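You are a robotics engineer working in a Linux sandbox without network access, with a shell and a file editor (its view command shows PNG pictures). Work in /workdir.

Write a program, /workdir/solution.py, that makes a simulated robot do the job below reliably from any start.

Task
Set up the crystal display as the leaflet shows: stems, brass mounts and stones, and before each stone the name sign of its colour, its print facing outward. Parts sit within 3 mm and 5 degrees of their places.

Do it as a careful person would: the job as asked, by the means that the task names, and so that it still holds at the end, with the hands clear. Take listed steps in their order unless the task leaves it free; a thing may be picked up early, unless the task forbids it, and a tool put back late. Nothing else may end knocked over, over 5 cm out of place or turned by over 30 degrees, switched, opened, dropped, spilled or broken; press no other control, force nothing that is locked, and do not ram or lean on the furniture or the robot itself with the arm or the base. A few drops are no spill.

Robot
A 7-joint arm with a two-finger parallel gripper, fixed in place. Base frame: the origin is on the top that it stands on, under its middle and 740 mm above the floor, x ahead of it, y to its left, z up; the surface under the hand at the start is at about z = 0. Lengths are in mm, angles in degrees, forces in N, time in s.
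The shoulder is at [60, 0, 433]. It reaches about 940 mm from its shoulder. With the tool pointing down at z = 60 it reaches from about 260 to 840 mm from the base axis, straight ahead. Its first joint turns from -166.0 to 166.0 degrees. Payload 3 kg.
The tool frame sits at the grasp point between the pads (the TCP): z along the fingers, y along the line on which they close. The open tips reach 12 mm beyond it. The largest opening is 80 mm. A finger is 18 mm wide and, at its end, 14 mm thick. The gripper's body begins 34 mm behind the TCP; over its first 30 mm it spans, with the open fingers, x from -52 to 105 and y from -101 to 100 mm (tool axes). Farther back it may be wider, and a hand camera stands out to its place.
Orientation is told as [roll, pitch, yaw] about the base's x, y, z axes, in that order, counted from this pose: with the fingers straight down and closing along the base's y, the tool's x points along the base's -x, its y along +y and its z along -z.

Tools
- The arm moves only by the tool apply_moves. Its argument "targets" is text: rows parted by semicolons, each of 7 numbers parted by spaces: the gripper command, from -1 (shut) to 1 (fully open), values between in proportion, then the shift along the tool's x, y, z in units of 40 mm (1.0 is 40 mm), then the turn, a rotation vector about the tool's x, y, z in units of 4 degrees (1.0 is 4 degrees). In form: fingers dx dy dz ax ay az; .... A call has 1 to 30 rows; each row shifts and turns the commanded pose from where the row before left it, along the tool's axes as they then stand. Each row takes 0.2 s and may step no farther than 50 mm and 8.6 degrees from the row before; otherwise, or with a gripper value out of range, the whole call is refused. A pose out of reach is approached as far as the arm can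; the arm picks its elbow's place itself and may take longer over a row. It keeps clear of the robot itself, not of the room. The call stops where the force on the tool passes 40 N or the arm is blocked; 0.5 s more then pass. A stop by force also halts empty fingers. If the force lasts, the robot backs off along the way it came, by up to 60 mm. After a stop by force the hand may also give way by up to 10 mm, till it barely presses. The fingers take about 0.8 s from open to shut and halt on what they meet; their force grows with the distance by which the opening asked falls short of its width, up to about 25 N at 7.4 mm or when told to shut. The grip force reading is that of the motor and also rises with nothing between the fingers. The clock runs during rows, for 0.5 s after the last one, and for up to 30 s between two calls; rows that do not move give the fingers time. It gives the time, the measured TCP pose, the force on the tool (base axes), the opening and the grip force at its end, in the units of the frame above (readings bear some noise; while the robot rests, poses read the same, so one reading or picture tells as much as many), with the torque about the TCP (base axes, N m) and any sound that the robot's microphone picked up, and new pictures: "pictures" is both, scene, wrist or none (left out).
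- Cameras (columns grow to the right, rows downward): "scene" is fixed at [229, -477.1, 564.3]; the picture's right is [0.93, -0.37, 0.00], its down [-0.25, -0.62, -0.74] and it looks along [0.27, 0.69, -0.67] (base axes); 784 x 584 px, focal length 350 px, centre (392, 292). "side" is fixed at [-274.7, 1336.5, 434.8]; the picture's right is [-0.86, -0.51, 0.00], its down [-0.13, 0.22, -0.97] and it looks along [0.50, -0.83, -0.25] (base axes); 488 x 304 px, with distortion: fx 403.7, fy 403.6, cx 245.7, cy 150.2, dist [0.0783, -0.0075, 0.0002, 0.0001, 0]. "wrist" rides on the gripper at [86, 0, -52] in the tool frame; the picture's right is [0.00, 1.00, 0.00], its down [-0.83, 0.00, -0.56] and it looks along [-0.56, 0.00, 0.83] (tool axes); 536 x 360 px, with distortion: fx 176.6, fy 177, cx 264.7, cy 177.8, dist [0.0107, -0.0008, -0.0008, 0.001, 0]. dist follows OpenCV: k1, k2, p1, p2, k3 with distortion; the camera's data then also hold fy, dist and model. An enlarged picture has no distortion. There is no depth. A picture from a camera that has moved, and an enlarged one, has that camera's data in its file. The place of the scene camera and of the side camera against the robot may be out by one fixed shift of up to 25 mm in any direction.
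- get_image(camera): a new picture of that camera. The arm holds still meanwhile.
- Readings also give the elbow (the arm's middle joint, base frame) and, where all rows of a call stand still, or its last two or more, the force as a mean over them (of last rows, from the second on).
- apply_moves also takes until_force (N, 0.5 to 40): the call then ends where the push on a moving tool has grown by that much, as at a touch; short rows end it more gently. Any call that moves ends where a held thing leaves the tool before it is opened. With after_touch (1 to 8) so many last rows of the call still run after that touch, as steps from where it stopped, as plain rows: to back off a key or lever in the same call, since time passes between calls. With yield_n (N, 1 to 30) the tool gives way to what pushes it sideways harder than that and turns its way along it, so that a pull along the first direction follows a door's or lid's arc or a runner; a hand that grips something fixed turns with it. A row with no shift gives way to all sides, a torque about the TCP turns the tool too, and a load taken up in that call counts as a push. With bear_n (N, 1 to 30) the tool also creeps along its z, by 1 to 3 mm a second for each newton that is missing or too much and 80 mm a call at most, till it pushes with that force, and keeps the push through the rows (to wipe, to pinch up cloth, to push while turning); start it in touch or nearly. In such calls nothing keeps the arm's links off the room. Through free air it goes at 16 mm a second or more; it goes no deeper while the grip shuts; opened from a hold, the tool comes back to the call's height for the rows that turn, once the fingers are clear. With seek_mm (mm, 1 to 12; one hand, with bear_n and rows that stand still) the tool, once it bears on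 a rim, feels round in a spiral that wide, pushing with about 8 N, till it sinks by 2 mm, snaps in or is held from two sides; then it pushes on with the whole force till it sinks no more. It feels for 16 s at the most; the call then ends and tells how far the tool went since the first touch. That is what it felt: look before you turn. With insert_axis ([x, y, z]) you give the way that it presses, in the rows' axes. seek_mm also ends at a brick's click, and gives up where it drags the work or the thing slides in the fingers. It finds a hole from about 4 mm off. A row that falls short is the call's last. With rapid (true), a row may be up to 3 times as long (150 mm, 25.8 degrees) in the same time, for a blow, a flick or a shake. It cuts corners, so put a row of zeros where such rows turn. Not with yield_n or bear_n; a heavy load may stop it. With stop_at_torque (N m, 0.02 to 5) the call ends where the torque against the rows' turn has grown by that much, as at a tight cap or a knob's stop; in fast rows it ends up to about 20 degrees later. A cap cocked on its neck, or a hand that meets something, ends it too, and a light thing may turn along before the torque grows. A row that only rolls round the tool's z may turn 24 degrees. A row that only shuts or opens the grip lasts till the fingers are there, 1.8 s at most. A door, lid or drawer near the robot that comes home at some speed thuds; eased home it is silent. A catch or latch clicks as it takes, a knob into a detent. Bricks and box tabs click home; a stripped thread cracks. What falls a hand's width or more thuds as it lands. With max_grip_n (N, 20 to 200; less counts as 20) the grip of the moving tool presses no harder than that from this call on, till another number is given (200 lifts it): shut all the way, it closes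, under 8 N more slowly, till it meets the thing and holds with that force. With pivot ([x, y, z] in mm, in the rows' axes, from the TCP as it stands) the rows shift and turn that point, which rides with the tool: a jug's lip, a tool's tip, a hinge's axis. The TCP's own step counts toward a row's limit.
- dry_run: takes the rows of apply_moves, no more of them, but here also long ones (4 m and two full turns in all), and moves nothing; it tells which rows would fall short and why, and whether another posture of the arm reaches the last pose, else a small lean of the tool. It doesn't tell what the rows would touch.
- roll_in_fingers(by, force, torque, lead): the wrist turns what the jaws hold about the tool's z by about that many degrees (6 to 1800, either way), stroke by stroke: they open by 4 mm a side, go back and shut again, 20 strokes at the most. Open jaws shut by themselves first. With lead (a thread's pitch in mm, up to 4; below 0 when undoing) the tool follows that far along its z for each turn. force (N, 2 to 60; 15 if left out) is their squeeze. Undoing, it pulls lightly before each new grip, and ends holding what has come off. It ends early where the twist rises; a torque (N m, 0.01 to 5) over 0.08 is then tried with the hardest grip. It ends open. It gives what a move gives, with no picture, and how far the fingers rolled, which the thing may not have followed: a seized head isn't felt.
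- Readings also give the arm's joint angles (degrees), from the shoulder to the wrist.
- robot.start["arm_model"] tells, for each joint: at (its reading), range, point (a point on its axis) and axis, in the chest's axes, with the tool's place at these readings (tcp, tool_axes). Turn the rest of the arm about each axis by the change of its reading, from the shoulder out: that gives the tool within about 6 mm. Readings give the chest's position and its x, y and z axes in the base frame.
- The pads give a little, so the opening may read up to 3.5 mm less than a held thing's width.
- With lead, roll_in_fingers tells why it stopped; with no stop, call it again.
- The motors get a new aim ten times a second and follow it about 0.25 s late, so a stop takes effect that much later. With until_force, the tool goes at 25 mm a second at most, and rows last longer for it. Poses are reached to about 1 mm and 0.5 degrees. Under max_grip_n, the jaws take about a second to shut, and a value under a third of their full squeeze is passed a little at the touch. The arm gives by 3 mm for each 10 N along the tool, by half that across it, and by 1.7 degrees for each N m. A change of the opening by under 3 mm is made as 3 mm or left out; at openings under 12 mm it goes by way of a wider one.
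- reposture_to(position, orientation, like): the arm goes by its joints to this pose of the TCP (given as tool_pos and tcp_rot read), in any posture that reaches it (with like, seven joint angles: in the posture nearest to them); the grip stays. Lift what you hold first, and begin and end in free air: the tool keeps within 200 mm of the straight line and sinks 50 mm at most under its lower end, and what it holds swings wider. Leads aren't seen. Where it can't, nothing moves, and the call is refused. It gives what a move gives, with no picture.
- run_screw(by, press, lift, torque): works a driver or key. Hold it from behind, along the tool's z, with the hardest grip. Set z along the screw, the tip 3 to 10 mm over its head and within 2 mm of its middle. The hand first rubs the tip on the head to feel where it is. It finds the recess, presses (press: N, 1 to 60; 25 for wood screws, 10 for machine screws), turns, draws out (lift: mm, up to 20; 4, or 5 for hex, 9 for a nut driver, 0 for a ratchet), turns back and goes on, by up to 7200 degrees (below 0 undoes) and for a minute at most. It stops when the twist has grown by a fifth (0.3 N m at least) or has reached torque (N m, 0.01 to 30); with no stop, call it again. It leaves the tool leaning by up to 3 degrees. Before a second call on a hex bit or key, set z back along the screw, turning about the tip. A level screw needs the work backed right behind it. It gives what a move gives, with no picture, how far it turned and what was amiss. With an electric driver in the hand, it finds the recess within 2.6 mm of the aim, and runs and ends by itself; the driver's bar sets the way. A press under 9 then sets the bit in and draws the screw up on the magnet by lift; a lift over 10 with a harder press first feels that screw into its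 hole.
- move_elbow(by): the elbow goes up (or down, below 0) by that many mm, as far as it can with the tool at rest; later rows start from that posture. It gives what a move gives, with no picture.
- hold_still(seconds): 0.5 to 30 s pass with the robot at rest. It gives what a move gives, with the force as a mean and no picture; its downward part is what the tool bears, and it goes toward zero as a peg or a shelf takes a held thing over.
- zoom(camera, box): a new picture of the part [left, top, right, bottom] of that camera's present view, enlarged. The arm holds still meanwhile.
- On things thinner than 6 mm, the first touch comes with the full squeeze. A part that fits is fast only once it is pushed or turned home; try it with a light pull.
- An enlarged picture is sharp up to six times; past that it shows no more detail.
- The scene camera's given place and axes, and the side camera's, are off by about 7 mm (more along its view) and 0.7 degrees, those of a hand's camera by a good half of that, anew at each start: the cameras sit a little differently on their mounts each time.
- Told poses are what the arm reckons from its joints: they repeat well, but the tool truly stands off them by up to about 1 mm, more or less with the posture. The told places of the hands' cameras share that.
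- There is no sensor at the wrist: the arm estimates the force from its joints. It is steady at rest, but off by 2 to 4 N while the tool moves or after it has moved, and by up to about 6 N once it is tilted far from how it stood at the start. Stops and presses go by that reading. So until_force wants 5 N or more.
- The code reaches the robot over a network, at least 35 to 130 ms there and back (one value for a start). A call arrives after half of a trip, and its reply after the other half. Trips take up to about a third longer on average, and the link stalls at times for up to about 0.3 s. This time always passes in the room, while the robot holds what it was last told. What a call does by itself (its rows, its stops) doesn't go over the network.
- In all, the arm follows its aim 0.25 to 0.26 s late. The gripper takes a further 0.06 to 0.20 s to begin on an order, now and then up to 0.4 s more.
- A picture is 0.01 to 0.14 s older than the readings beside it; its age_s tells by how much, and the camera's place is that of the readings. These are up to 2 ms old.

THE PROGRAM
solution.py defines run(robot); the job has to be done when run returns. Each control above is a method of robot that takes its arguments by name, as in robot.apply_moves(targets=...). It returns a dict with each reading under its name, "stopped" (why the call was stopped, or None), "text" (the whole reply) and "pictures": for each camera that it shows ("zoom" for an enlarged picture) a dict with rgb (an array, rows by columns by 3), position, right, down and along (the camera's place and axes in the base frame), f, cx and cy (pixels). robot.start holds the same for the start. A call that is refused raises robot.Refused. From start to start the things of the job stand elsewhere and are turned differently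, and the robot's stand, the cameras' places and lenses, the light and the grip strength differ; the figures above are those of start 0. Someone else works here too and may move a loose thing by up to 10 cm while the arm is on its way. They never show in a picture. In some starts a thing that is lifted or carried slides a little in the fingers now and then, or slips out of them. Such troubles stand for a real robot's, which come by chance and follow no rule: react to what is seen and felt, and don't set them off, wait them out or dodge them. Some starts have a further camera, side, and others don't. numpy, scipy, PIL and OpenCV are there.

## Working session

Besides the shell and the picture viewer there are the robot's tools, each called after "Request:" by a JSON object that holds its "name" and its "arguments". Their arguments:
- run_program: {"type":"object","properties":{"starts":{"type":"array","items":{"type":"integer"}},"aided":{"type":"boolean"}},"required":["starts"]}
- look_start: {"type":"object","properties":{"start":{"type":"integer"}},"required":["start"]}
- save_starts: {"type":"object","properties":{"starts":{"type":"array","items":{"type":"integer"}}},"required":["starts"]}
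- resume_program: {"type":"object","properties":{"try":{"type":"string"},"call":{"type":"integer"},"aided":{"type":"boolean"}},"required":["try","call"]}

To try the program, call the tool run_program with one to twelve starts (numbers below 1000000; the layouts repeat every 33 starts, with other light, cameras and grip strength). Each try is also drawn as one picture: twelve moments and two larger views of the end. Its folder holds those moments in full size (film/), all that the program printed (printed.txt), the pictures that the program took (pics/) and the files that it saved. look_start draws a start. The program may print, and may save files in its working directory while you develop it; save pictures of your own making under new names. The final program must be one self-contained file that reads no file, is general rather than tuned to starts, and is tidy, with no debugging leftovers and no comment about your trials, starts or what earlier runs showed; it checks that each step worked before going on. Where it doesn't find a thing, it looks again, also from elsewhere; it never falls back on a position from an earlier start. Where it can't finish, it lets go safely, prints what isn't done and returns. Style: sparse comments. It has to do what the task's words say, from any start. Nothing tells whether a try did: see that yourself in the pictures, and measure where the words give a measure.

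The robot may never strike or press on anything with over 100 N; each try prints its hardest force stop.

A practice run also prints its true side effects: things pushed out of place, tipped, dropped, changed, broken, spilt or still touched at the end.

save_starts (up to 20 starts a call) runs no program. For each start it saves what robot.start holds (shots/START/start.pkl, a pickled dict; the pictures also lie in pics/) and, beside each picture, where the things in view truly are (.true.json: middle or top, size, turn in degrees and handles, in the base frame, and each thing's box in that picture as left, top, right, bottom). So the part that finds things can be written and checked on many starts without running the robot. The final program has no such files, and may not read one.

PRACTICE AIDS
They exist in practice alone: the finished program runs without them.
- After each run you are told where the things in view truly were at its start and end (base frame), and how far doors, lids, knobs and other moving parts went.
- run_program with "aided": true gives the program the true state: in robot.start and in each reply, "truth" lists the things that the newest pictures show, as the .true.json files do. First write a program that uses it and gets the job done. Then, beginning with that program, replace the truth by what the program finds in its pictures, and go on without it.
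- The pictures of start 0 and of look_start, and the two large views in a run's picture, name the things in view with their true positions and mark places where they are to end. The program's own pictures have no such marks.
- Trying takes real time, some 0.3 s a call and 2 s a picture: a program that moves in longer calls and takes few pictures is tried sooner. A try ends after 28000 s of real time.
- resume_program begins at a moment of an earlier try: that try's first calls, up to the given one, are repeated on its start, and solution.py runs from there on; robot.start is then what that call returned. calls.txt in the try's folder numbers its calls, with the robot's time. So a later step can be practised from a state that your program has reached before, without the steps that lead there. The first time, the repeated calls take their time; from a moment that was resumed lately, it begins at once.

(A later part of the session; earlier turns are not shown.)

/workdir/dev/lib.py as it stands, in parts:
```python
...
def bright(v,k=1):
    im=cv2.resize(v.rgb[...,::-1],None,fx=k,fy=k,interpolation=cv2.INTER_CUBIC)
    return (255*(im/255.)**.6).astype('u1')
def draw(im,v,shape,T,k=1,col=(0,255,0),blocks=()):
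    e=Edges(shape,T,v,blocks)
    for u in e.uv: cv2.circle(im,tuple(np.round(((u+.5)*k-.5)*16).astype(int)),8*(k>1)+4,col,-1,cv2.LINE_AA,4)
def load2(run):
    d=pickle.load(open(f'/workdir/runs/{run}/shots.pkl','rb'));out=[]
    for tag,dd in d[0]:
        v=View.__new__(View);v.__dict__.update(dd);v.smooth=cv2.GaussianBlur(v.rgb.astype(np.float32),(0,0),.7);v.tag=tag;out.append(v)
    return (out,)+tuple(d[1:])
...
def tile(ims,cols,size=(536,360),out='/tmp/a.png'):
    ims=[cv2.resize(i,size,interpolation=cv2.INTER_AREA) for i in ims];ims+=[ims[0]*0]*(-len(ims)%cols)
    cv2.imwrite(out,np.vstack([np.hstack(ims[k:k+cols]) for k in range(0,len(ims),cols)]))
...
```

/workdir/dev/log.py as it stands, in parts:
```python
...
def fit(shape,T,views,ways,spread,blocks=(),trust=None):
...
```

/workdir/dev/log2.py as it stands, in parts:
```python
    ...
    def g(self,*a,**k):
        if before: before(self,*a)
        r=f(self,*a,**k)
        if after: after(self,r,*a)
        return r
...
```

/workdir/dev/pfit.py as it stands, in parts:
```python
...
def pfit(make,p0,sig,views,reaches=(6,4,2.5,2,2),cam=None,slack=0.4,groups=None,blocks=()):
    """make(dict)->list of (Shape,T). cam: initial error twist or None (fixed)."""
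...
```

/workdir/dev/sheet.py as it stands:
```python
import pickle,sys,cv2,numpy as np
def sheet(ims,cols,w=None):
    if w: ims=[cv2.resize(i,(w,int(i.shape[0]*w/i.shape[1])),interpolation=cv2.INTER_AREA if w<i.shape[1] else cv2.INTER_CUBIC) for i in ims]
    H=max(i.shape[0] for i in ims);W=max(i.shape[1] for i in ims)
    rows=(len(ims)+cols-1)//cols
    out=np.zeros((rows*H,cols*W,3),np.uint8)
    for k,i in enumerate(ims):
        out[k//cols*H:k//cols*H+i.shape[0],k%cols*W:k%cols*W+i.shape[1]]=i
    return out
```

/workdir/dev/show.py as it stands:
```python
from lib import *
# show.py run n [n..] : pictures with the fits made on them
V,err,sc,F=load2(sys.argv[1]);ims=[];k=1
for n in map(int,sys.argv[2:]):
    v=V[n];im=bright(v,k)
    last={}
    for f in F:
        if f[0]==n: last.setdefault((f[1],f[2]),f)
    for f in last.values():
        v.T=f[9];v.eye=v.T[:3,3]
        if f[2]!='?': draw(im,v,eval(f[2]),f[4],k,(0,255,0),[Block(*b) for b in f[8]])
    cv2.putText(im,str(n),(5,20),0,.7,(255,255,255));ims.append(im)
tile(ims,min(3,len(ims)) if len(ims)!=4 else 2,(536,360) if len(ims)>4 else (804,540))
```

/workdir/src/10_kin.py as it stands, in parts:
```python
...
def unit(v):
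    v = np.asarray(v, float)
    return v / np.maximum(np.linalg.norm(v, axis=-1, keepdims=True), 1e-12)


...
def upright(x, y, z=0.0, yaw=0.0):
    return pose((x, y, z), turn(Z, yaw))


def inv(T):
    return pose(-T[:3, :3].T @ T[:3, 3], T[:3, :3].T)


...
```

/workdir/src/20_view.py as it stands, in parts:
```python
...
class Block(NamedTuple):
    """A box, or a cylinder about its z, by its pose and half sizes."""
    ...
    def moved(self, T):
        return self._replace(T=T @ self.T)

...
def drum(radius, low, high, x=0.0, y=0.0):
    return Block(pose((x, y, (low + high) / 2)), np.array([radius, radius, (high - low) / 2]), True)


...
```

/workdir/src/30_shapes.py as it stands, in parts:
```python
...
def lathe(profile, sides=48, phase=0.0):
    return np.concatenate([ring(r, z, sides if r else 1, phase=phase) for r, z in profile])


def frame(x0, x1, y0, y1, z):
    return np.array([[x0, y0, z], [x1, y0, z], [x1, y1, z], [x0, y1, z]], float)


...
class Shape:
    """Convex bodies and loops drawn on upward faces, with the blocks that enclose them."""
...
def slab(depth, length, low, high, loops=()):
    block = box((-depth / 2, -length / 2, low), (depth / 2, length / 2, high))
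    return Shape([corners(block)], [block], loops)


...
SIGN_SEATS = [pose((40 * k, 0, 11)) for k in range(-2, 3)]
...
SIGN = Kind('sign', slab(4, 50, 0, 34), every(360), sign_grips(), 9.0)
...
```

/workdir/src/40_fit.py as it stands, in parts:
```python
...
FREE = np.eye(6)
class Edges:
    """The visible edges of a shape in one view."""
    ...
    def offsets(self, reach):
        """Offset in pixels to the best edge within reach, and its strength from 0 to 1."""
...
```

```bash
cd /workdir; grep -E -v '^\s*$' runs/018_start3/printed.txt | awk '/^TAKE green stone/{f=1} f' | head -48 | cut -c1-170;  grep -E -v '^\s*$' runs/018_start3/printed.txt | grep -B8 -A3 'NOTSITS' | head -40 | cut -c1-170
```

```text
TAKE green stone [528.  23.  -0.] cost 2.1 (0, 27, 40, 0.0, 0.0, (0, 0), 0.0) tilt 0 t=809
   slide [0. 0. 0.]  miss [-0.1  0.  -0.3] F [ 0.5 -1.9 -0.9] w 53.6  
   fit#139 locate STONES["green" score 0.56 seen 1.00 d [ 0.03 -0.93  0.  ] [0.   0.   0.31]
   slide [  0.55  -0.9  -30.3 ] {'until_force': 10} miss [ 0.45 -0.1  -0.5 ] F [-0.2 -2.6  0.6] w 53.6  
   fit#140 locate STONES["green" score 0.54 seen 1.00 d [ 0.04 -0.08 -0.  ] [ 0.    0.   -0.35]
   slide [ -0.41   0.02 -50.8 ] {'until_force': 10} miss [ 0.01 -0.32  0.5 ] F [ 0.9 -2.5  1. ] w 53.6  
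   slide [0. 0. 0.]  miss [-0.1  0.   0.1] F [ 0.5 -2.3  1. ] w 38.6  
      truth green malachite stone [528.  23.  40.] yaw 141.0 tilt 0
   slide [ 0.  0. 11.] {'until_force': 25} miss [ 0.3  0.4 -0.6] F [ 0.2 -2.5 -2.4] w 38.6  
      truth green malachite stone [527.  23. 121.] yaw 141.0 tilt 0
   slide [-0.3 -0.4 80.6] {'until_force': 25} miss [-0.9  0.   0.7] F [-0.2 -2.8 -1.5] w 38.6  
PUT green stone [408.   11.8 143. ] on mount t=831
      truth green malachite stone [492.  21. 242.] yaw 148.0 tilt 0
      truth green malachite stone [408.  12. 221.] yaw 173.0 tilt 0
   fit#141 check_hold STONES["green" score 0.61 seen 0.72 d [-0.24 -0.11 -0.78] [ 0.05 -0.34  0.02]
   fit#141 check_hold STONES["green" score 0.69 seen 0.72 d [ 1.42 -0.   -1.05] [-0.   -5.88 -0.  ]
   fit#141 check_hold STONES["green" score 0.71 seen 0.73 d [ 0.02 -0.12  0.  ] [ 0.03  0.01 -0.02]
   fit#141 check_seat BASE score 0.74 seen 0.27 d [ 0.45  1.39 -0.3 ] [ 0.    0.   -0.19]
   fit#141 measure MOUNT.shape score 0.74 seen 1.00 d [-0.68 -0.1  -0.05] [0. 0. 0.]
      truth green malachite stone [409.  14. 199.] yaw 173.0 tilt 0
   slide [  0.35   1.82 -21.27] {'until_force': 8} miss [ 0.35 -0.12 -0.13] F [-1.  -1.  -2.3] w 38.6  
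   fit#142 check_hold STONES["green" score 0.58 seen 0.74 d [ 0.04 -0.12 -0.68] [ 0.01 -0.2  -0.03]
   fit#142 check_hold STONES["green" score 0.68 seen 0.72 d [ 1.71 -0.   -1.05] [-0.   -6.43  0.  ]
   fit#142 check_hold STONES["green" score 0.72 seen 0.73 d [-0.01 -0.16  0.  ] [0.02 0.03 0.03]
   fit#142 check_hold STONES["green" score 0.54 seen 0.72 d [ -1.94   0.   -10.66] [0.   3.99 0.  ]
   fit#142 check_hold STONES["green" score 0.55 seen 0.72 d [ 0.05 -0.15 -0.09] [-0.01 -0.02  0.  ]
   fit#142 check_hold STONES["green" score 0.45 seen 0.86 d [ -5.15   0.   -11.26] [ -0.   -13.28   0.  ]
   fit#142 check_hold STONES["green" score 0.46 seen 0.86 d [ 0.08 -0.18 -0.3 ] [0.06 0.06 0.15]
   fit#142 check_hold STONES["green" score 0.41 seen 1.00 d [-0.29  0.    5.31] [ -0. -14.   0.]
   fit#142 check_hold STONES["green" score 0.42 seen 1.00 d [ 0.1  -0.11  0.12] [0.06 0.01 0.04]
SLID green stone [-1.18 -0.17 26.37]
Trouble: the green stone sits too awkwardly in the fingers
PUT green stone [408.1  13.3 142.8] on mount t=837
Trouble: the green stone sits too awkwardly in the fingers
PUT green stone [408.1  13.3 142.8] on mount t=837
Trouble: the green stone sits too awkwardly in the fingers
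      truth green malachite stone [433.  15. 280.] yaw 173.0 tilt 0
      truth green malachite stone [430. -38. 259.] yaw -127.0 tilt 5
      truth green malachite stone [420. -93. 237.] yaw -67.0 tilt 10
   fit#143 check_seat BASE score 0.84 seen 0.50 d [-0.7  -0.45 -0.35] [0. 0. 0.]
   fit#143 measure SIGN.shape score 0.62 seen 0.62 d [-0.17  0.12 -0.01] [0. 0. 0.]
   fit#143 measure SIGN.shape score 0.62 seen 0.63 d [-0.32  0.27 -0.  ] [-0.76 -0.89  0.  ]
   fit#143 measure SIGN.shape score 0.63 seen 0.62 d [-0.06  0.1  -0.1 ] [-0.04 -0.01 -0.24]
SITS yellow sign [-0.17  0.12 -0.01] lean 0.0
   fit#143 measure SIGN.shape score 0.72 seen 0.64 d [-0.46 -0.21 -0.02] [0. 0. 0.]
SITS blue sign [-0.46 -0.21 -0.02] lean 0.0
   fit#143 measure STONES["yellow score 0.31 seen 0.74 d [ 0.6  -1.21  0.02] [0. 0. 0.]
   fit#143 measure STONES["yellow score 0.33 seen 0.74 d [ 0.52 -1.59 -0.  ] [1.03 0.33 0.  ]
   fit#143 measure SIGN.shape score 0.62 seen 0.63 d [-0.32  0.27 -0.  ] [-0.76 -0.89  0.  ]
   fit#143 measure SIGN.shape score 0.63 seen 0.62 d [-0.06  0.1  -0.1 ] [-0.04 -0.01 -0.24]
SITS yellow sign [-0.17  0.12 -0.01] lean 0.0
   fit#143 measure SIGN.shape score 0.72 seen 0.64 d [-0.46 -0.21 -0.02] [0. 0. 0.]
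SITS blue sign [-0.46 -0.21 -0.02] lean 0.0
   fit#143 measure STONES["yellow score 0.31 seen 0.74 d [ 0.6  -1.21  0.02] [0. 0. 0.]
   fit#143 measure STONES["yellow score 0.33 seen 0.74 d [ 0.52 -1.59 -0.  ] [1.03 0.33 0.  ]
   fit#143 measure STONES["yellow score 0.33 seen 0.74 d [ 0.02 -0.01 -0.03] [-0.21 -0.01 -0.26]
NOTSITS yellow stone [ 0.57 -1.71 -0.31] lean 0.0
      truth green malachite stone [ 496. -154.  194.] yaw -8.0 tilt 10
   fit#144 check_seat BASE score 0.82 seen 0.45 d [ 0.29 -1.39  0.14] [0.   0.   0.23]
   fit#144 measure STONES["yellow score 0.24 seen 0.76 d [ 0.55 -0.02 -0.  ] [0. 0. 0.]
   fit#144 measure STONES["yellow score 0.24 seen 0.75 d [ 0.78 -4.99 -0.02] [ 3.23  0.5  -0.01]
   fit#144 measure STONES["yellow score 0.27 seen 0.75 d [-0.21  0.23 -0.18] [ 0.05 -1.16 -0.09]
NOTSITS yellow stone [ 0.57 -1.7  -0.31] lean 0.0
      truth green malachite stone [ 429. -116.  194.] yaw -67.0 tilt 10
   fit#145 check_seat BASE score 0.88 seen 0.19 d [-0.61  0.34 -0.11] [ 0.    0.   -0.16]
   fit#145 measure STONES["yellow score 0.22 seen 0.76 d [ 0.81 -1.3   0.01] [0. 0. 0.]
   fit#145 measure STONES["yellow score 0.23 seen 0.75 d [-2.47 -3.4  -0.01] [ 2.2 -1.6 -0. ]
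   fit#145 measure STONES["yellow score 0.25 seen 0.75 d [-0.09 -0.   -0.57] [-0.24 -0.65 -0.37]
NOTSITS yellow stone [ 0.57 -1.71 -0.31] lean 0.0
   fit#145 measure STONES["yellow score 0.22 seen 0.76 d [ 0.81 -1.3   0.01] [0. 0. 0.]
   fit#145 measure STONES["yellow score 0.23 seen 0.75 d [-2.47 -3.4  -0.01] [ 2.2 -1.6 -0. ]
   fit#145 measure STONES["yellow score 0.25 seen 0.75 d [-0.09 -0.   -0.57] [-0.24 -0.65 -0.37]
Trouble: the yellow stone is not where it was
FORGET yellow stone [496. -78.  82.] t=850
   fit#143 measure STONES["blue"] score 0.35 seen 0.46 d [-0.05  0.04  0.  ] [0. 0. 0.]
   fit#143 measure STONES["blue"] score 0.38 seen 0.46 d [-2.28 -2.46 -0.02] [ 1.1  -1.03 -0.  ]
   fit#143 measure STONES["blue"] score 0.37 seen 0.47 d [-1.03 -1.21 -0.63] [ 1.43 -1.28 -1.02]
NOTSITS blue stone [-0.96 -1.81 -0.41] lean 0.0
      truth green malachite stone [ 412. -101.  212.] yaw -37.0 tilt 10
   fit#146 check_seat BASE score 0.88 seen 0.37 d [ 0.33 -0.16 -0.11] [ 0.    0.   -0.01]
   fit#146 measure STONES["blue"] score 0.16 seen 0.79 d [-0.09  0.02 -0.  ] [0. 0. 0.]
   fit#146 measure STONES["blue"] score 0.17 seen 0.84 d [ 6.6  -8.88 -0.09] [4.   2.97 0.05]
   fit#146 measure STONES["blue"] score 0.17 seen 0.84 d [-0.03 -0.02  0.03] [ 0.05 -0.19 -0.08]
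NOTSITS blue stone [-0.96 -1.81 -0.41] lean 0.0
      truth green malachite stone [384. -73. 212.] yaw -67.0 tilt 10
   fit#147 check_seat BASE score 0.86 seen 0.34 d [-0.23 -0.13 -0.08] [ 0.    0.   -0.02]
   fit#147 measure STONES["blue"] score 0.16 seen 0.79 d [ 0.21 -0.32  0.  ] [0. 0. 0.]
   fit#147 measure STONES["blue"] score 0.17 seen 0.88 d [  6.26 -11.24  -0.19] [5.06 2.82 0.07]
```

```bash
cd /workdir/dev; python show.py 018_start3 139 141 142 143 145 146
```

```text
(no output)
```

View /tmp/a.png

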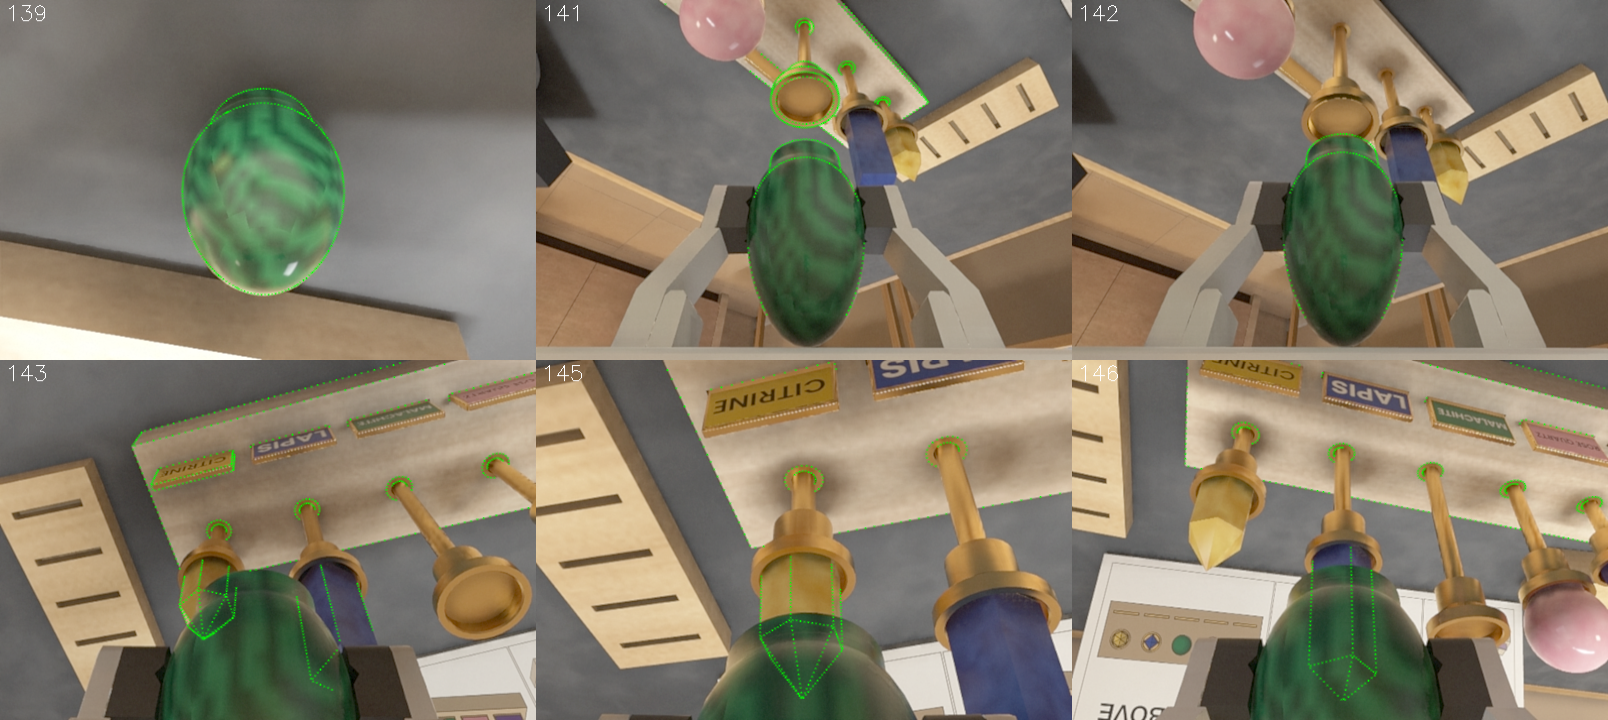

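```bash
cd /workdir; for s in 2 3 11; do echo == $s; grep -E '^FEEL .*(sign|stem)' runs/018_start$s/printed.txt | cut -c1-130; done; cat dev/pfit.py | head -60
```

```text
== 2
FEEL green sign True [-1.07  0.53 -4.07] toolx [-0.7  0.7] pecks 3
FEEL purple sign True [-0.18  0.12 -3.86] toolx [-0.7  0.7] pecks 1
FEEL yellow sign True [-0.43  0.37 -3.52] toolx [-0.7  0.7] pecks 1
FEEL pink sign True [-0.78  1.19 -2.93] toolx [-0.7  0.7] pecks 3
FEEL blue sign False [-0.14 -0.77  2.2 ] toolx [-0.7  0.7] pecks 6
FEEL blue sign True [-0.55  0.9  -3.69] toolx [-0.7  0.7] pecks 2
FEEL 120 mm stem True [ 0.06 -0.24 -3.68] toolx [-0.9  0.5] pecks 1
FEEL 90 mm stem True [ 0.12  0.12 -3.25] toolx [-1.   0.3] pecks 1
FEEL 90 mm stem True [ 0.27  0.02 -4.04] toolx [-1. -0.] pecks 1
FEEL 60 mm stem True [ 0.16 -0.02 -4.  ] toolx [-0.3  1. ] pecks 1
FEEL 60 mm stem True [ 0.06  0.06 -3.21] toolx [-1. -0.] pecks 1
== 3
FEEL green sign True [-0.27  0.29 -2.8 ] toolx [-0.7  0.7] pecks 1
FEEL purple sign True [ 0.16 -0.01 -1.86] toolx [-0.6  0.6] pecks 1
FEEL yellow sign True [-0.13  0.09 -3.42] toolx [-0.7  0.7] pecks 1
FEEL pink sign True [ 0.09 -0.07 -2.81] toolx [-0.7  0.7] pecks 2
FEEL blue sign True [-0.26 -0.11 -2.25] toolx [-0.7  0.7] pecks 1
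FEEL 120 mm stem True [ 0.05 -0.42 -3.43] toolx [-1.   0.3] pecks 1
FEEL 90 mm stem True [-0.21 -0.5  -3.63] toolx [-1.   0.3] pecks 1
FEEL 90 mm stem True [-0.06 -0.3  -3.03] toolx [ 1.  -0.3] pecks 1
FEEL 60 mm stem True [-0.01  0.24 -3.44] toolx [-0. -1.] pecks 1
FEEL 60 mm stem True [ 0.18 -0.09 -3.44] toolx [-0.2 -0.9] pecks 1
== 11
FEEL green sign True [-0.87  0.55 -3.68] toolx [-0.7  0.7] pecks 4
FEEL purple sign True [ 0.18  0.01 -3.92] toolx [-0.6  0.6] pecks 1
FEEL yellow sign False [-0.39 -1.11  2.16] toolx [-0.7  0.7] pecks 6
FEEL yellow sign True [-0.69  0.54 -3.05] toolx [-0.7  0.7] pecks 2
FEEL pink sign True [ 0.17  0.35 -3.21] toolx [-0.7  0.7] pecks 1
FEEL blue sign True [-1.09  0.87 -3.21] toolx [-0.7  0.7] pecks 3
FEEL 120 mm stem True [-0.25 -0.08 -3.08] toolx [-0.9  0.5] pecks 1
FEEL 90 mm stem True [-0.34  0.24 -3.62] toolx [-1.   0.3] pecks 1
FEEL 90 mm stem True [-0.85  0.14 -2.96] toolx [ 1.  -0.3] pecks 1
FEEL 60 mm stem True [ 0.73 -0.21 -3.96] toolx [ 0. -1.] pecks 1
FEEL 60 mm stem True [-0.4  0.4 -2.9] toolx [-0.2 -0.9] pecks 1
from lib import *
from scipy.spatial import cKDTree
def pfit(make,p0,sig,views,reaches=(6,4,2.5,2,2),cam=None,slack=0.4,groups=None,blocks=()):
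    """make(dict)->list of (Shape,T). cam: initial error twist or None (fixed)."""
    names=list(p0);n=len(names);groups=groups or list(range(len(views)));G=max(groups)+1
    x=np.r_[[p0[k] for k in names],np.zeros(6) if cam is None else cam,np.zeros(3*G)].astype(float)
    x0=x.copy();S=np.r_[[sig.get(k,3.) for k in names],[6,6,6,.8,.8,.8],np.full(3*G,slack)]
    def model(x):
        parts=make(dict(zip(names,x[:n])));out=[]
        for v,g in zip(views,groups):
            if cam is not None: v.mount(twist(x[n:n+6]))
            out.append([Edges(s,shifted(T,x[n+6+3*g:n+9+3*g]),v,blocks) for s,T in parts])
        return out
    for reach in reaches:
        E=model(x);tg=[]
        for es in E:
            row=[]
            for e in es:
                if len(e.uv)<2: row.append(None);continue
                off,sure=e.offsets(reach);row.append((e.uv+off[:,None]*e.normal,np.sqrt(sure*e.weight/e.weight.mean()),e.uv,e.normal))
            tg.append(row)
        def res(x):
            out=[]
            for es,row in zip(model(x),tg):
                for e,t in zip(es,row):
                    if t is None: continue
                    i=cKDTree(np.c_[e.uv,8*e.normal**2,8*e.normal.prod(1)]).query(np.c_[t[2],8*t[3]**2,8*t[3].prod(1)])[1]
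                    out.append(((t[0]-e.uv[i])*e.normal[i]).sum(1)*np.sign((e.normal[i]*t[3]).sum(1)))
            return np.concatenate(out)
        w0=np.concatenate([t[1] for row in tg for t in row if t is not None])
        r0=res(x);J=np.zeros((len(r0),len(x)))
        for k in range(n+6*(cam is not None)) if True else ():
            d=np.zeros(len(x));d[k]=.05 if k<n+3 else .01;J[:,k]=np.clip((res(x+d)-r0)/d[k],-60,60)
        owner=np.concatenate([np.full(len(t[1]),g) for row,g in zip(tg,groups) for t in row if t is not None])
        for a in range(3):
            d=np.zeros(len(x));d[n+6+a::3]=.05;col=np.clip((res(x+d)-r0)/.05,-60,60)
            for g in range(G): J[owner==g,n+6+3*g+a]=col[owner==g]
        s=np.zeros(len(x))
        for _ in range(5):
            w=w0**2/(1+((r0+J@s)/(.35*reach))**2)/3
            s=np.linalg.solve(J.T*w@J+np.diag(1/S**2),-J.T*w@r0-(x-x0)/S**2)
        x=x+s
    model(x)
    print({k:round(float(v),2) for k,v in zip(names,x)},'cam',x[n:n+6],'rms %.2f'%np.sqrt((w@(r0+J@s)**2)/w.sum()),'slack',x[n+6:].reshape(-1,3).std(0))
    return dict(zip(names,x[:n])),x[n:n+6],x[n+6:].reshape(-1,3)
def show(make,p,views,sl,groups=None,cols=3,w=600,k=2):
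    ims=[]
    for i,v in enumerate(views):
        im=bright(v,k)
        for s,T in make(p): draw(im,v,s,shifted(T,sl[groups[i] if groups else i]),k)
        ims.append(im)
    return ims
```

```bash
cd /workdir; grep -E -v '^\s*$' runs/018_start2/printed.txt | awk '/^TAKE blue sign/{f=1} f' | grep -v truth | head -70 | cut -c1-150
```

```text
TAKE blue sign [ 638. -180.   11.] cost 1.3 (270, 28, 4, 0, 0, (0, 0), 0.0) tilt 0 t=239
   slide [0. 0. 0.]  miss [ 0.1  0.  -0.1] F [-0.5  0.8  0.2] w 17.9  
   fit#47 locate SIGN.shape score 0.67 seen 0.63 d [-0.35  0.82  0.  ] [0.   0.   0.18]
   slide [ -0.78   0.71 -39.8 ] {'until_force': 10} miss [-0.42 -0.41 -0.1 ] F [-0.5 -0.1  0.8] w 17.9  
   fit#48 locate SIGN.shape score 0.80 seen 0.63 d [-0.4   0.12  0.  ] [ 0.    0.   -0.35]
   slide [  0.03   0.54 -25.9 ] {'until_force': 10} miss [-0.33 -0.24  0.1 ] F [-0.4 -0.5  1.3] w 17.9  
   slide [0. 0. 0.]  miss [0.4 0.2 0. ] F [-0.8 -0.9  0.7] w 3.9  
   slide [ 0.  0. 15.] {'until_force': 25} miss [-0.2  0.3 -0.2] F [ 0.1  0.8 -0.2] w 3.9  
   slide [ 0.2 -0.3 70.2] {'until_force': 25} miss [ 0.3 -0.2  0.5] F [ 0.3  0.1 -0.2] w 3.9  
PUT blue sign [ 451.4 -103.2   22.9] on block t=255
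   fit#49 check_hold SIGN.shape score 0.75 seen 0.65 d [-0.03 -0.16  0.04] [ 0.11 -0.05 -0.17]
   fit#49 check_hold SIGN.shape score 0.69 seen 0.65 d [ 0.94 -0.   -0.7 ] [0.   0.93 0.  ]
   fit#49 check_hold SIGN.shape score 0.72 seen 0.66 d [-0.09 -0.14  0.06] [ 0.13 -0.06 -0.08]
   fit#49 check_seat BASE score 0.97 seen 0.31 d [ 0.11 -0.21  0.11] [0.   0.   0.03]
   slide [  0.34   0.15 -40.18] {'until_force': 8} miss [ 0.06 -0.05 -0.62] F [-0.1  0.2  1. ] w 3.9  
   fit#50 check_hold SIGN.shape score 0.69 seen 0.65 d [-0.15  0.25 -0.1 ] [-0.06 -0.18 -1.31]
   fit#50 check_hold SIGN.shape score 0.65 seen 0.63 d [-1.75 -0.    0.89] [-0.  -0.1 -0. ]
   fit#50 check_hold SIGN.shape score 0.76 seen 0.63 d [-0.03 -0.16  0.09] [ 0.08 -0.1  -0.48]
   fit#50 check_seat BASE score 0.93 seen 0.21 d [-0.18  0.2  -0.17] [0.   0.   0.02]
   slide [ -0.56   0.07 -19.7 ] {'until_force': 8} miss [-0.14  0.03  0.4 ] F [-0.1  0.4  1.3] w 3.9  
   slide [ 0.   0.  -5.9] {'until_force': 6} miss [0.1 0.2 3. ] F [-0.8  1.1  2.5] w 3.9 stopped in row 8: the force on the tool changed by as much as
   slide [0.  0.  2.5]  miss [-0.1  0.  -0.3] F [ 0.1  0.4 -0.5] w 3.9  
   slide [ 0.84 -0.6   0.3 ] {'until_force': 8} miss [-0.14 -0.1   0.7 ] F [ 0.1  1.  -0.7] w 3.9  
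   slide [ 0.   0.  -6.2] {'until_force': 6} miss [0.1 0.3 3.6] F [ 0.2  0.4 -0.1] w 3.9 stopped in row 4: the force on the tool changed by as much as
   slide [0.  0.  2.5]  miss [-0.3  0.  -0.3] F [ 0.8  0.5 -1.1] w 3.9  
   slide [-0.87  1.06 -0.3 ] {'until_force': 8} miss [ 0.27 -0.66  0.1 ] F [ 0.7  0.8 -0.6] w 3.9  
   slide [-0.19  0.46 -0.05]  miss [ 0.59 -0.16 -0.15] F [ 0.3  0.5 -0.7] w 3.9  
   slide [-0.47  0.25  0.05]  miss [-0.53  0.35  0.75] F [ 0.4  0.9 -0.9] w 3.9  
   slide [ 0.23 -0.17 -0.35]  miss [-0.03  0.07  0.05] F [ 0.3  1.1 -0.3] w 3.9  
   slide [ 0.   0.  -5.9] {'until_force': 6} miss [-0.1 -0.1  2.9] F [0.6 0.  1.4] w 3.9 stopped in row 7: the force on the tool changed by as much as
   slide [0.  0.  2.5]  miss [-0.1  0.2  0. ] F [ 0.8  0.5 -0.6] w 3.9  
   slide [ 1.21 -0.43  0.1 ] {'until_force': 8} miss [ 0.29  0.13 -0.3 ] F [ 0.4  0.7 -0.3] w 3.9  
   slide [ 0.   0.  -5.2] {'until_force': 6} miss [-0.3 -0.3  3.1] F [ 0.  -0.5  0.5] w 3.9 stopped in row 7: the force on the tool changed by as much
   slide [0.  0.  2.5]  miss [-0.3  0.1 -0.3] F [-0.2 -0.6 -1.9] w 3.9  
   slide [-1.12 -0.61  0.2 ] {'until_force': 8} miss [ 0.52 -0.49  0.4 ] F [-0.5  0.4 -0.6] w 3.9  
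   slide [-0.36  0.34 -0.2 ]  miss [0.26 0.46 0.1 ] F [-0.6 -0.3 -0.6] w 3.9  
   slide [-0.29 -0.22 -0.15]  miss [ 0.09  0.32 -0.15] F [-0.5 -0.2 -0.7] w 3.9  
   slide [-0.15 -0.29  0.  ]  miss [ 0.35 -0.01 -0.2 ] F [0.  0.3 0.8] w 3.9  
   slide [-0.29 -0.08  0.1 ]  miss [-1.11 -0.42  0.6 ] F [-0.3 -0.1 -0.7] w 3.9  
   slide [ 0.69  0.27 -0.25]  miss [ 0.61  0.13 -0.15] F [-0.6  0.3 -1. ] w 3.9  
   slide [ 0.   0.  -5.6] {'until_force': 6} miss [ 0.7 -0.1  3.1] F [ 0.2  1.  -0.4] w 3.9 stopped in row 7: the force on the tool changed by as much
   slide [0.  0.  2.5]  miss [-0.7 -0.2 -0.1] F [ 0.6  0.2 -1.7] w 3.9  
   slide [ 0.55 -0.61  0.  ] {'until_force': 8} miss [ 0.25 -0.09 -0.2 ] F [ 0.2  1.3 -1. ] w 3.9  
   slide [ 0.   0.  -5.3] {'until_force': 6} miss [0.4 0.1 3.6] F [-0.2  1.5  0.8] w 3.9 stopped in row 5: the force on the tool changed by as much as
   slide [0.  0.  2.5]  miss [-0.6  0.1 -0.4] F [ 0.7  1.4 -1. ] w 3.9  
FEEL blue sign False [-0.14 -0.77  2.2 ] toolx [-0.7  0.7] pecks 6
   slide [ 0.14  0.77 19.8 ]  miss [-0.54 -0.17 -0.2 ] F [ 0.3  1.  -0.5] w 3.9  
   fit#51 check_hold SIGN.shape score 0.71 seen 0.65 d [-0.14 -0.02 -0.08] [ 0.19  0.04 -0.17]
   fit#51 check_hold SIGN.shape score 0.73 seen 0.64 d [-1.64 -0.    0.7 ] [ 0.   -0.34  0.  ]
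   fit#51 check_hold SIGN.shape score 0.77 seen 0.64 d [-0.09 -0.08  0.05] [ 0.17 -0.05 -0.26]
   fit#51 check_seat BASE score 0.97 seen 0.31 d [0.01 0.03 0.19] [ 0.    0.   -0.01]
   slide [ -0.12   0.58 -40.09] {'until_force': 8} miss [-0.38  0.12 -0.71] F [0.  0.7 1.1] w 3.9  
   fit#52 check_hold SIGN.shape score 0.69 seen 0.65 d [-0.08 -0.21 -0.21] [-0.07 -0.12 -0.33]
   fit#52 check_hold SIGN.shape score 0.68 seen 0.63 d [-1.84  0.    0.47] [-0.   -0.21 -0.  ]
   fit#52 check_hold SIGN.shape score 0.75 seen 0.63 d [-0.03 -0.22  0.11] [-0.03 -0.15 -0.32]
   fit#52 check_seat BASE score 0.93 seen 0.21 d [ 0.03 -0.38 -0.09] [0. 0. 0.]
   slide [  0.65  -0.4  -19.51] {'until_force': 8} miss [-0.35 -0.3   0.21] F [-0.3  1.2 -0.4] w 3.9  
   slide [ 0.25  0.21 -0.1 ]  miss [-0.05 -0.21  0.2 ] F [ 0.   1.  -0.2] w 3.9  
   slide [ 0.    0.   -5.81] {'until_force': 6} miss [ 0.1  -0.2   3.81] F [-0.5  1.1  0.3] w 3.9 stopped in row 7: the force on the tool changed by a
   slide [0.  0.  2.5]  miss [ 0.2  0.2 -0.2] F [ 0.3  0.8 -0.3] w 3.9  
   slide [-0.5   1.   -0.61] {'until_force': 8} miss [-0.3  -0.    0.41] F [-0.5  0.6 -0.4] w 3.9  
   slide [ 0.    0.   -5.91] {'until_force': 6} miss [ 0.1   0.2  -0.19] F [-0.9  0.7  0.9] w 3.9  
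FEEL blue sign True [-0.55  0.9  -3.69] toolx [-0.7  0.7] pecks 2
   slide [ 0.    0.   -8.31] {'until_force': 7} miss [ 0.4  -0.1   3.31] F [-0.1  0.2  1.4] w 3.9 stopped in row 6: the force on the tool changed by a
   slide [0.  0.  0.5]  miss [-0.5  0.   0.1] F [-0.1  0.4  0.9] w 3.9  
   slide [0. 0. 0.]  miss [0. 0. 0.] F [0.  0.3 1.4] w 12.0  
   slide [ 0.01  0.03 26.02]  miss [ 0.09  0.07 -0.22] F [-0.6  0.5 -1.1] w 12.0  
   slide [-0.09 -0.07 30.22]  miss [-0.11  0.17 -0.32] F [-0.9  0.4  0.7] w 12.0  
   fit#53 measure SIGN.shape score 0.74 seen 0.63 d [ 0.2   0.58 -0.04] [0. 0. 0.]
SITS blue sign [ 0.2   0.58 -0.04] lean 0.0
```

```bash
cd /workdir/dev; python show.py 018_start2 47 48 50 53
```

```text
(no output)
```

View /tmp/a.png

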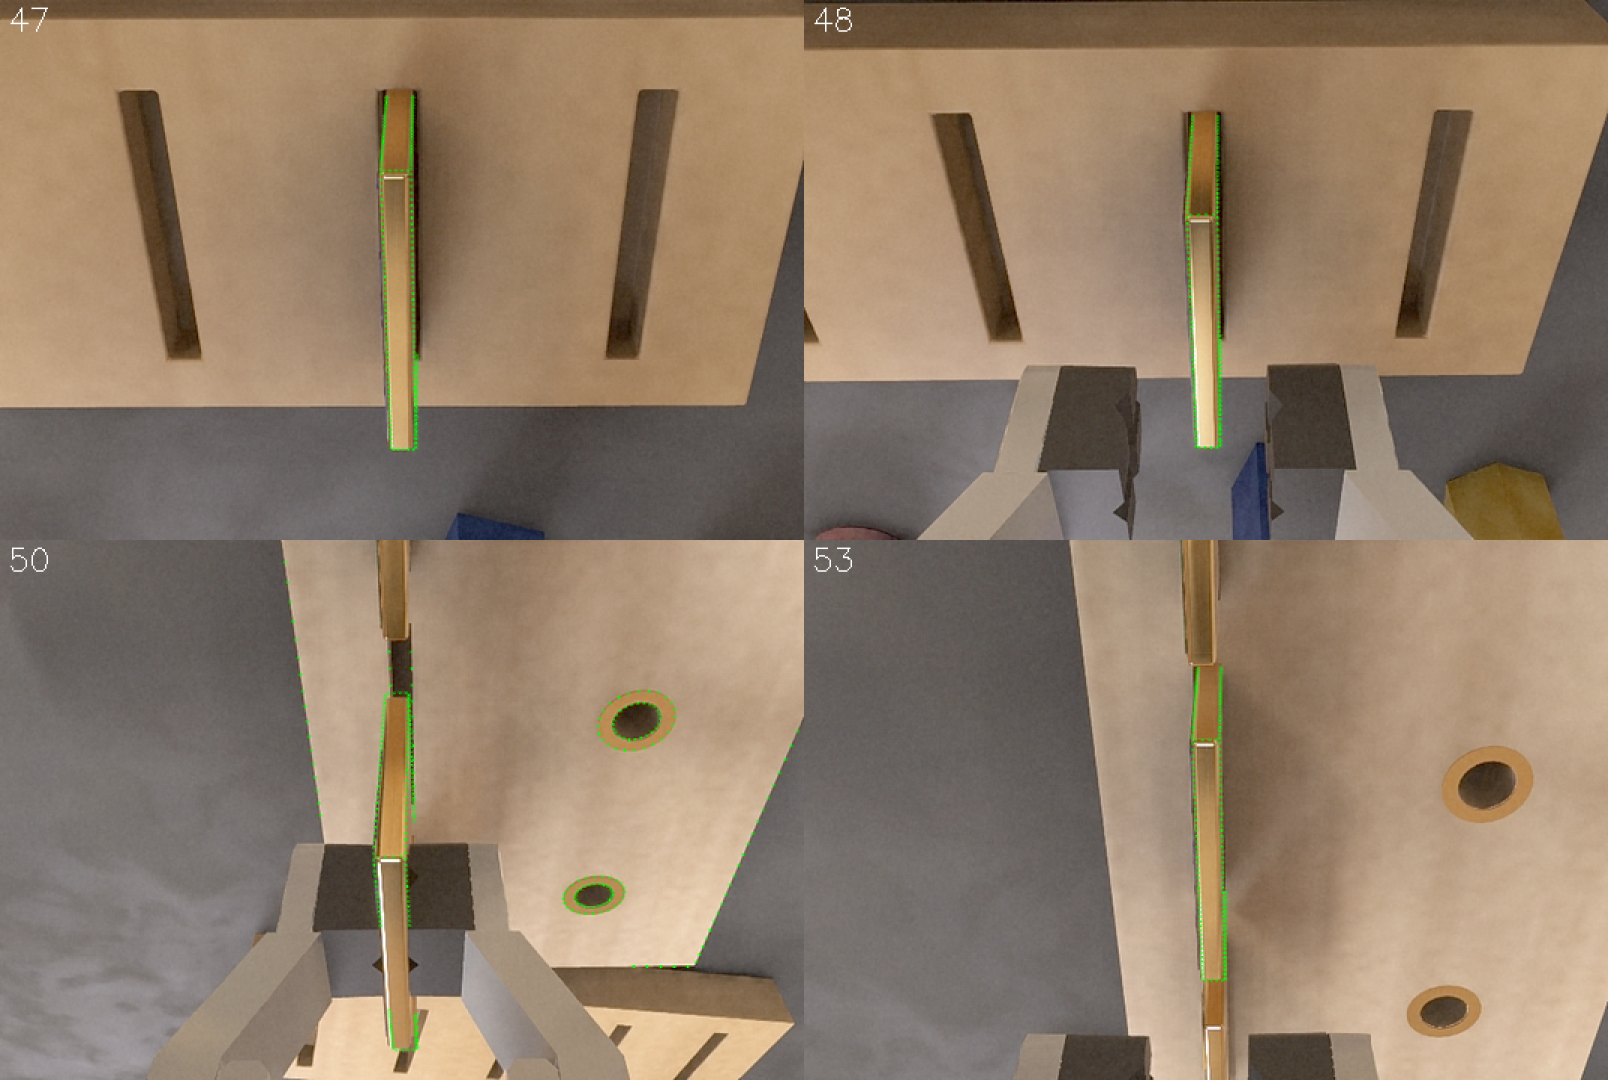

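```bash
cd /workdir/dev; cat > t22.py <<'E'
from pfit import *
# rack slot dims from the close views
for run in ('018_start2','018_start11','018_start3'):
    V,err,sc,F=load2(run)
    ns=[f[0] for f in F if f[1]=='locate' and f[2]=='SIGN.shape']
    T0=sc['things'][3];vs=[V[n] for n in ns[-6:]]
    def make(p):
        loops=[frame(p['pitch']*k-p['w']/2,p['pitch']*k+p['w']/2,p['off']-p['l']/2,p['off']+p['l']/2,20) for k in range(-2,3)]
        return [(slab(p['L'],p['W'],2,20,loops),T0@upright(p['x'],p['y'],0,p['yaw']))]
    pfit(make,dict(pitch=40,w=5,l=51,off=0,L=210,W=74,x=0,y=0,yaw=0),dict(yaw=1),vs,reaches=(8,5,3,2,2),slack=.3)
E
python t22.py
```

```text
{'pitch': 39.92, 'w': 6.29, 'l': 52.17, 'off': 0.06, 'L': 209.3, 'W': 74.54, 'x': -0.23, 'y': 0.58, 'yaw': -0.03} cam [0. 0. 0. 0. 0. 0.] rms 0.29 slack [0.16 0.08 0.11]
{'pitch': 39.93, 'w': 6.24, 'l': 52.17, 'off': 0.05, 'L': 209.22, 'W': 74.5, 'x': -0.93, 'y': -0.11, 'yaw': -0.0} cam [0. 0. 0. 0. 0. 0.] rms 0.37 slack [0.1  0.13 0.15]
{'pitch': 40.08, 'w': 6.29, 'l': 52.16, 'off': 0.07, 'L': 210.27, 'W': 74.88, 'x': 0.39, 'y': 0.12, 'yaw': -0.16} cam [0. 0. 0. 0. 0. 0.] rms 0.35 slack [0.08 0.14 0.06]
```

```bash
cd /workdir/dev; cat > t23.py <<'E'
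from pfit import *
name=sys.argv[1]
data=[]
for run in ('018_start2','018_start11','018_start3'):
    V,err,sc,F=load2(run);last={}
    for f in F:
        if f[2]=='STONES["%s"].shape'%name and f[1] in('locate','check_hold','measure') and f[0] not in last and not(run.endswith('t3') and f[0]>142): last[f[0]]=f
    for n,f in last.items():
        v=V[n];v.T=f[9];v.eye=v.T[:3,3];data.append((v,f[4] if f[1]!='check_hold' else f[3],[Block(*b) for b in f[8]],f[1]))
print(len(data))
def residual(shape,dz=False):
    rows=[]
    for v,T,blocks,who in data:
        f=fit(shape,T,[v],FREE[:3],(1,1,1),blocks,(.7,.7,.25))
        e=Edges(shape,f.T,v,blocks);off,sure=e.offsets(4)
        out=unit(e.own*[1,1,0]);slope=(e.jacobian[:,:3]*out).sum(1);sz=e.jacobian[:,2]
        rows.append(np.c_[e.own[:,2],np.hypot(*e.own[:,:2].T),off,sure*e.weight,slope,sz,np.full(len(off),f.score)])
    return rows
def lathe_shape(prof,foot):
    return Shape([lathe(prof,48),lathe([(foot[0],0),(foot[0],foot[1])],48)],[drum(20,0,58)],crease=0)
if name in('green','pink'):
    def mk(p):
        if name=='green': return egg2(*p)
        return egg2(p[0],p[1],p[2],0,p[3],p[4])
    def egg2(radius,middle,half,taper,fr,fh):
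        a=np.radians(np.linspace(-70,84,23))
        profile=np.c_[radius*np.cos(a)*(1-taper*np.sin(a)),middle+half*np.sin(a)]
        profile=profile[profile[:,1]>2]
        return Shape([lathe(list(profile)+[(0,middle+half)],40),lathe([(fr,0),(fr,fh)],40)],[drum(20,0,58)],crease=0)
    p=np.array([19.8,30.3,28,.18,15,6.3] if name=='green' else [21.5,22.3,21.7,15,6.3]);st=[.2,.2,.2,.01,.2,.3] if name=='green' else [.2,.2,.2,.2,.3]
    for it in range(5):
        sh=mk(p);A=np.zeros((len(p),len(p)));b=np.zeros(len(p));sc_=[]
        alt=[mk(p+np.eye(len(p))[k]*st[k]) for k in range(len(p))]
        for v,T,blocks,who in data:
            f=fit(sh,T,[v],FREE[:3],(1,1,1),blocks,(.7,.7,.25));sc_.append(f.score)
            e=Edges(sh,f.T,v,blocks);off,sure=e.offsets(4 if it<2 else 2.5);J=[]
            for a in alt:
                e2=Edges(a,f.T,v,blocks);i=cKDTree(e2.uv).query(e.uv)[1]
                J.append(np.clip(((e2.uv[i]-e.uv)*e.normal).sum(1),-3,3))
            J=np.c_[np.array(J).T,e.jacobian[:,:3]];w=sure*e.weight/e.weight.mean()/(1+(off/1.5)**2)
            H=J.T*w@J+np.diag([0]*len(p)+[4/.7**2,4/.7**2,4/.25**2]);g=J.T*w@off;n=len(p)
            K=H[:n,n:]@np.linalg.inv(H[n:,n:]);A+=H[:n,:n]-K@H[n:,:n];b+=g[:n]-K@g[n:]
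        print(p,np.mean(sc_).round(3),np.round(sc_,2));p=p+np.linalg.solve(A+np.eye(len(p)),b)*st
    print(p)
    ims=[]
    for v,T,blocks,who in data[:12]:
        im=bright(v);draw(im,v,sh,fit(sh,T,[v],FREE[:3],(1,1,1),blocks,(.7,.7,.25)).T,1,(255,0,255),blocks);ims.append(im)
    tile(ims,4,(402,270),'/tmp/%s.png'%name)
E
python t23.py green & python t23.py pink > /tmp/p.txt; wait; cat /tmp/p.txt
```

```text
16
[19.8  30.3  28.    0.18 15.    6.3 ] 0.643 [0.61 0.59 0.65 0.68 0.63 0.76 0.63 0.56 0.76 0.64 0.68 0.86 0.58 0.56 0.57 0.52]
[19.87 29.93 28.26  0.17 15.08  6.42] 0.663 [0.62 0.61 0.68 0.7  0.69 0.77 0.62 0.58 0.77 0.65 0.71 0.85 0.6  0.57 0.61 0.58]
[19.92 29.54 28.56  0.16 15.11  6.53] 0.693 [0.63 0.66 0.71 0.72 0.72 0.8  0.61 0.64 0.77 0.67 0.75 0.85 0.61 0.59 0.68 0.68]
[19.94 29.26 28.81  0.15 15.1   6.62] 0.709 [0.65 0.66 0.73 0.73 0.75 0.81 0.65 0.65 0.78 0.69 0.78 0.84 0.61 0.6  0.71 0.7 ]
[19.96 29.01 29.03  0.14 15.05  6.5 ] 0.716 [0.68 0.68 0.73 0.75 0.75 0.82 0.68 0.66 0.77 0.7  0.77 0.83 0.62 0.61 0.72 0.7 ]
[19.98 28.72 29.26  0.13 15.04  6.64]
17
[21.5 22.3 21.7 15.   6.3] 0.8 [0.97 0.9  0.77 0.69 0.95 0.93 0.8  0.78 0.75 0.74 0.92 0.62 0.76 0.72 0.73 0.7  0.89]
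[21.63 22.16 21.57 15.01  6.08] 0.83 [0.98 0.93 0.79 0.72 0.95 0.93 0.86 0.84 0.8  0.78 0.94 0.59 0.82 0.81 0.74 0.73 0.9 ]
[21.68 22.04 21.57 15.07  6.04] 0.83 [0.98 0.93 0.8  0.73 0.94 0.93 0.86 0.85 0.8  0.77 0.94 0.57 0.83 0.83 0.7  0.74 0.9 ]
[21.7  21.98 21.57 15.11  6.22] 0.829 [0.98 0.94 0.8  0.73 0.94 0.93 0.87 0.85 0.79 0.79 0.94 0.56 0.84 0.83 0.67 0.75 0.9 ]
[21.7  21.95 21.57 15.13  6.17] 0.828 [0.98 0.93 0.8  0.73 0.94 0.93 0.87 0.85 0.8  0.79 0.94 0.56 0.84 0.83 0.65 0.75 0.9 ]
[21.71 21.93 21.57 15.14  6.29]
```

```bash
cd /workdir/dev; sed -i 's/for it in range(5):/for it in range(14):/; s/p=p+np.linalg.solve(A+np.eye(len(p)),b)\*st/p=p+1.5*np.linalg.solve(A+np.eye(len(p)),b)*st/; s/,np.round(sc_,2))/)/; s/print(p,np.mean/print(p.round(3).tolist(),np.mean/' t23.py; python t23.py green > /tmp/g.txt & cat > t24.py <<'E'
from lib import *
import re
loops=[frame(40*k-3.15,40*k+3.15,-26.1,26.1,20) for k in range(-2,3)]
RACK=slab(210,75,2,20,loops)
for run in ('018_start2','018_start11','018_start3'):
    V,err,sc,F=load2(run);T0=sc['things'][3]
    feels=[l for l in open(f'/workdir/runs/{run}/printed.txt') if l.startswith('FEEL') and 'sign True' in l]
    L=[f for f in F if f[1]=='locate' and f[2]=='SIGN.shape']
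    for f,l in zip(L[1::2],feels):
        v=V[f[0]];v.T=f[9];v.eye=v.T[:3,3];blocks=[Block(*b) for b in f[8] if abs(b[1][0]-105)>1]+[b.moved(f[4]) for b in SIGN.shape.blocks]
        r=fit(RACK,T0,[v],FREE[[0,1,2,5]],(3,3,2,1),blocks)
        seat=min((r.T@s for s in SIGN_SEATS),key=lambda s:np.linalg.norm((s-f[4])[:3,3]))
        d=v.tool[:3,:3].T@(seat-f[4])[:3,3]
        nums=[float(x) for x in re.findall(r'-?\d+\.\d*',l)];off=np.array(nums[:2]);tx=unit(nums[3:5])
        print('score %.2f seen %.2f'%(r.score,r.seen),'rack-sign (tool)',d,'needed %.2f'%-(off@tx),l.split()[-1])
E
python t24.py; wait; cat /tmp/g.txt
```

```text
score 0.87 seen 0.24 rack-sign (tool) [-1.24 -0.53  0.85] needed -1.13 3
score 0.88 seen 0.32 rack-sign (tool) [-1.29 -0.37  0.87] needed -0.21 1
score 0.92 seen 0.42 rack-sign (tool) [-0.93 -0.5   0.57] needed -0.57 1
score 0.90 seen 0.23 rack-sign (tool) [-1.14 -0.22  0.54] needed -1.39 3
score 0.91 seen 0.41 rack-sign (tool) [-0.96 -0.35  0.46] needed -1.03 2
score 0.76 seen 0.27 rack-sign (tool) [-0.71 -0.39  0.39] needed -1.00 4
score 0.73 seen 0.31 rack-sign (tool) [-0.2   0.37  0.72] needed 0.12 1
score 0.84 seen 0.48 rack-sign (tool) [-1.13 -0.1   0.6 ] needed -0.87 2
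score 0.78 seen 0.22 rack-sign (tool) [-0.71 -0.46  0.17] needed -0.13 1
score 0.85 seen 0.54 rack-sign (tool) [-1.21 -0.15  0.62] needed -1.39 3
score 0.81 seen 0.25 rack-sign (tool) [-0.35 -0.15  0.11] needed -0.40 1
score 0.91 seen 0.27 rack-sign (tool) [ 0.18 -0.16 -0.01] needed 0.12 1
score 0.88 seen 0.40 rack-sign (tool) [-0.17 -0.08 -0.01] needed -0.16 1
score 0.85 seen 0.26 rack-sign (tool) [-0.26 -0.05  0.11] needed 0.11 2
score 0.85 seen 0.40 rack-sign (tool) [-0.05 -0.09 -0.21] needed -0.11 1
16
[19.8, 30.3, 28.0, 0.18, 15.0, 6.3] 0.643
[19.91, 29.747, 28.39, 0.162, 15.123, 6.48] 0.682
[19.958, 29.187, 28.847, 0.145, 15.123, 6.466] 0.711
[19.985, 28.796, 29.177, 0.134, 15.061, 6.048] 0.722
[20.003, 28.292, 29.598, 0.121, 15.078, 6.043] 0.746
[20.003, 27.905, 29.927, 0.107, 15.051, 5.593] 0.766
[19.999, 27.593, 30.167, 0.095, 15.09, 5.343] 0.769
[19.994, 27.357, 30.371, 0.086, 15.085, 5.486] 0.773
[19.992, 27.253, 30.484, 0.083, 15.055, 5.645] 0.776
[19.987, 27.188, 30.554, 0.08, 15.029, 5.588] 0.776
[19.993, 27.103, 30.626, 0.077, 15.059, 5.438] 0.777
[20.0, 27.055, 30.66, 0.077, 15.084, 5.269] 0.777
[20.005, 27.038, 30.669, 0.077, 15.095, 5.212] 0.777
[20.007, 27.023, 30.679, 0.076, 15.104, 5.173] 0.777
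[20.01 26.99 30.7   0.08 15.13  5.18]
```

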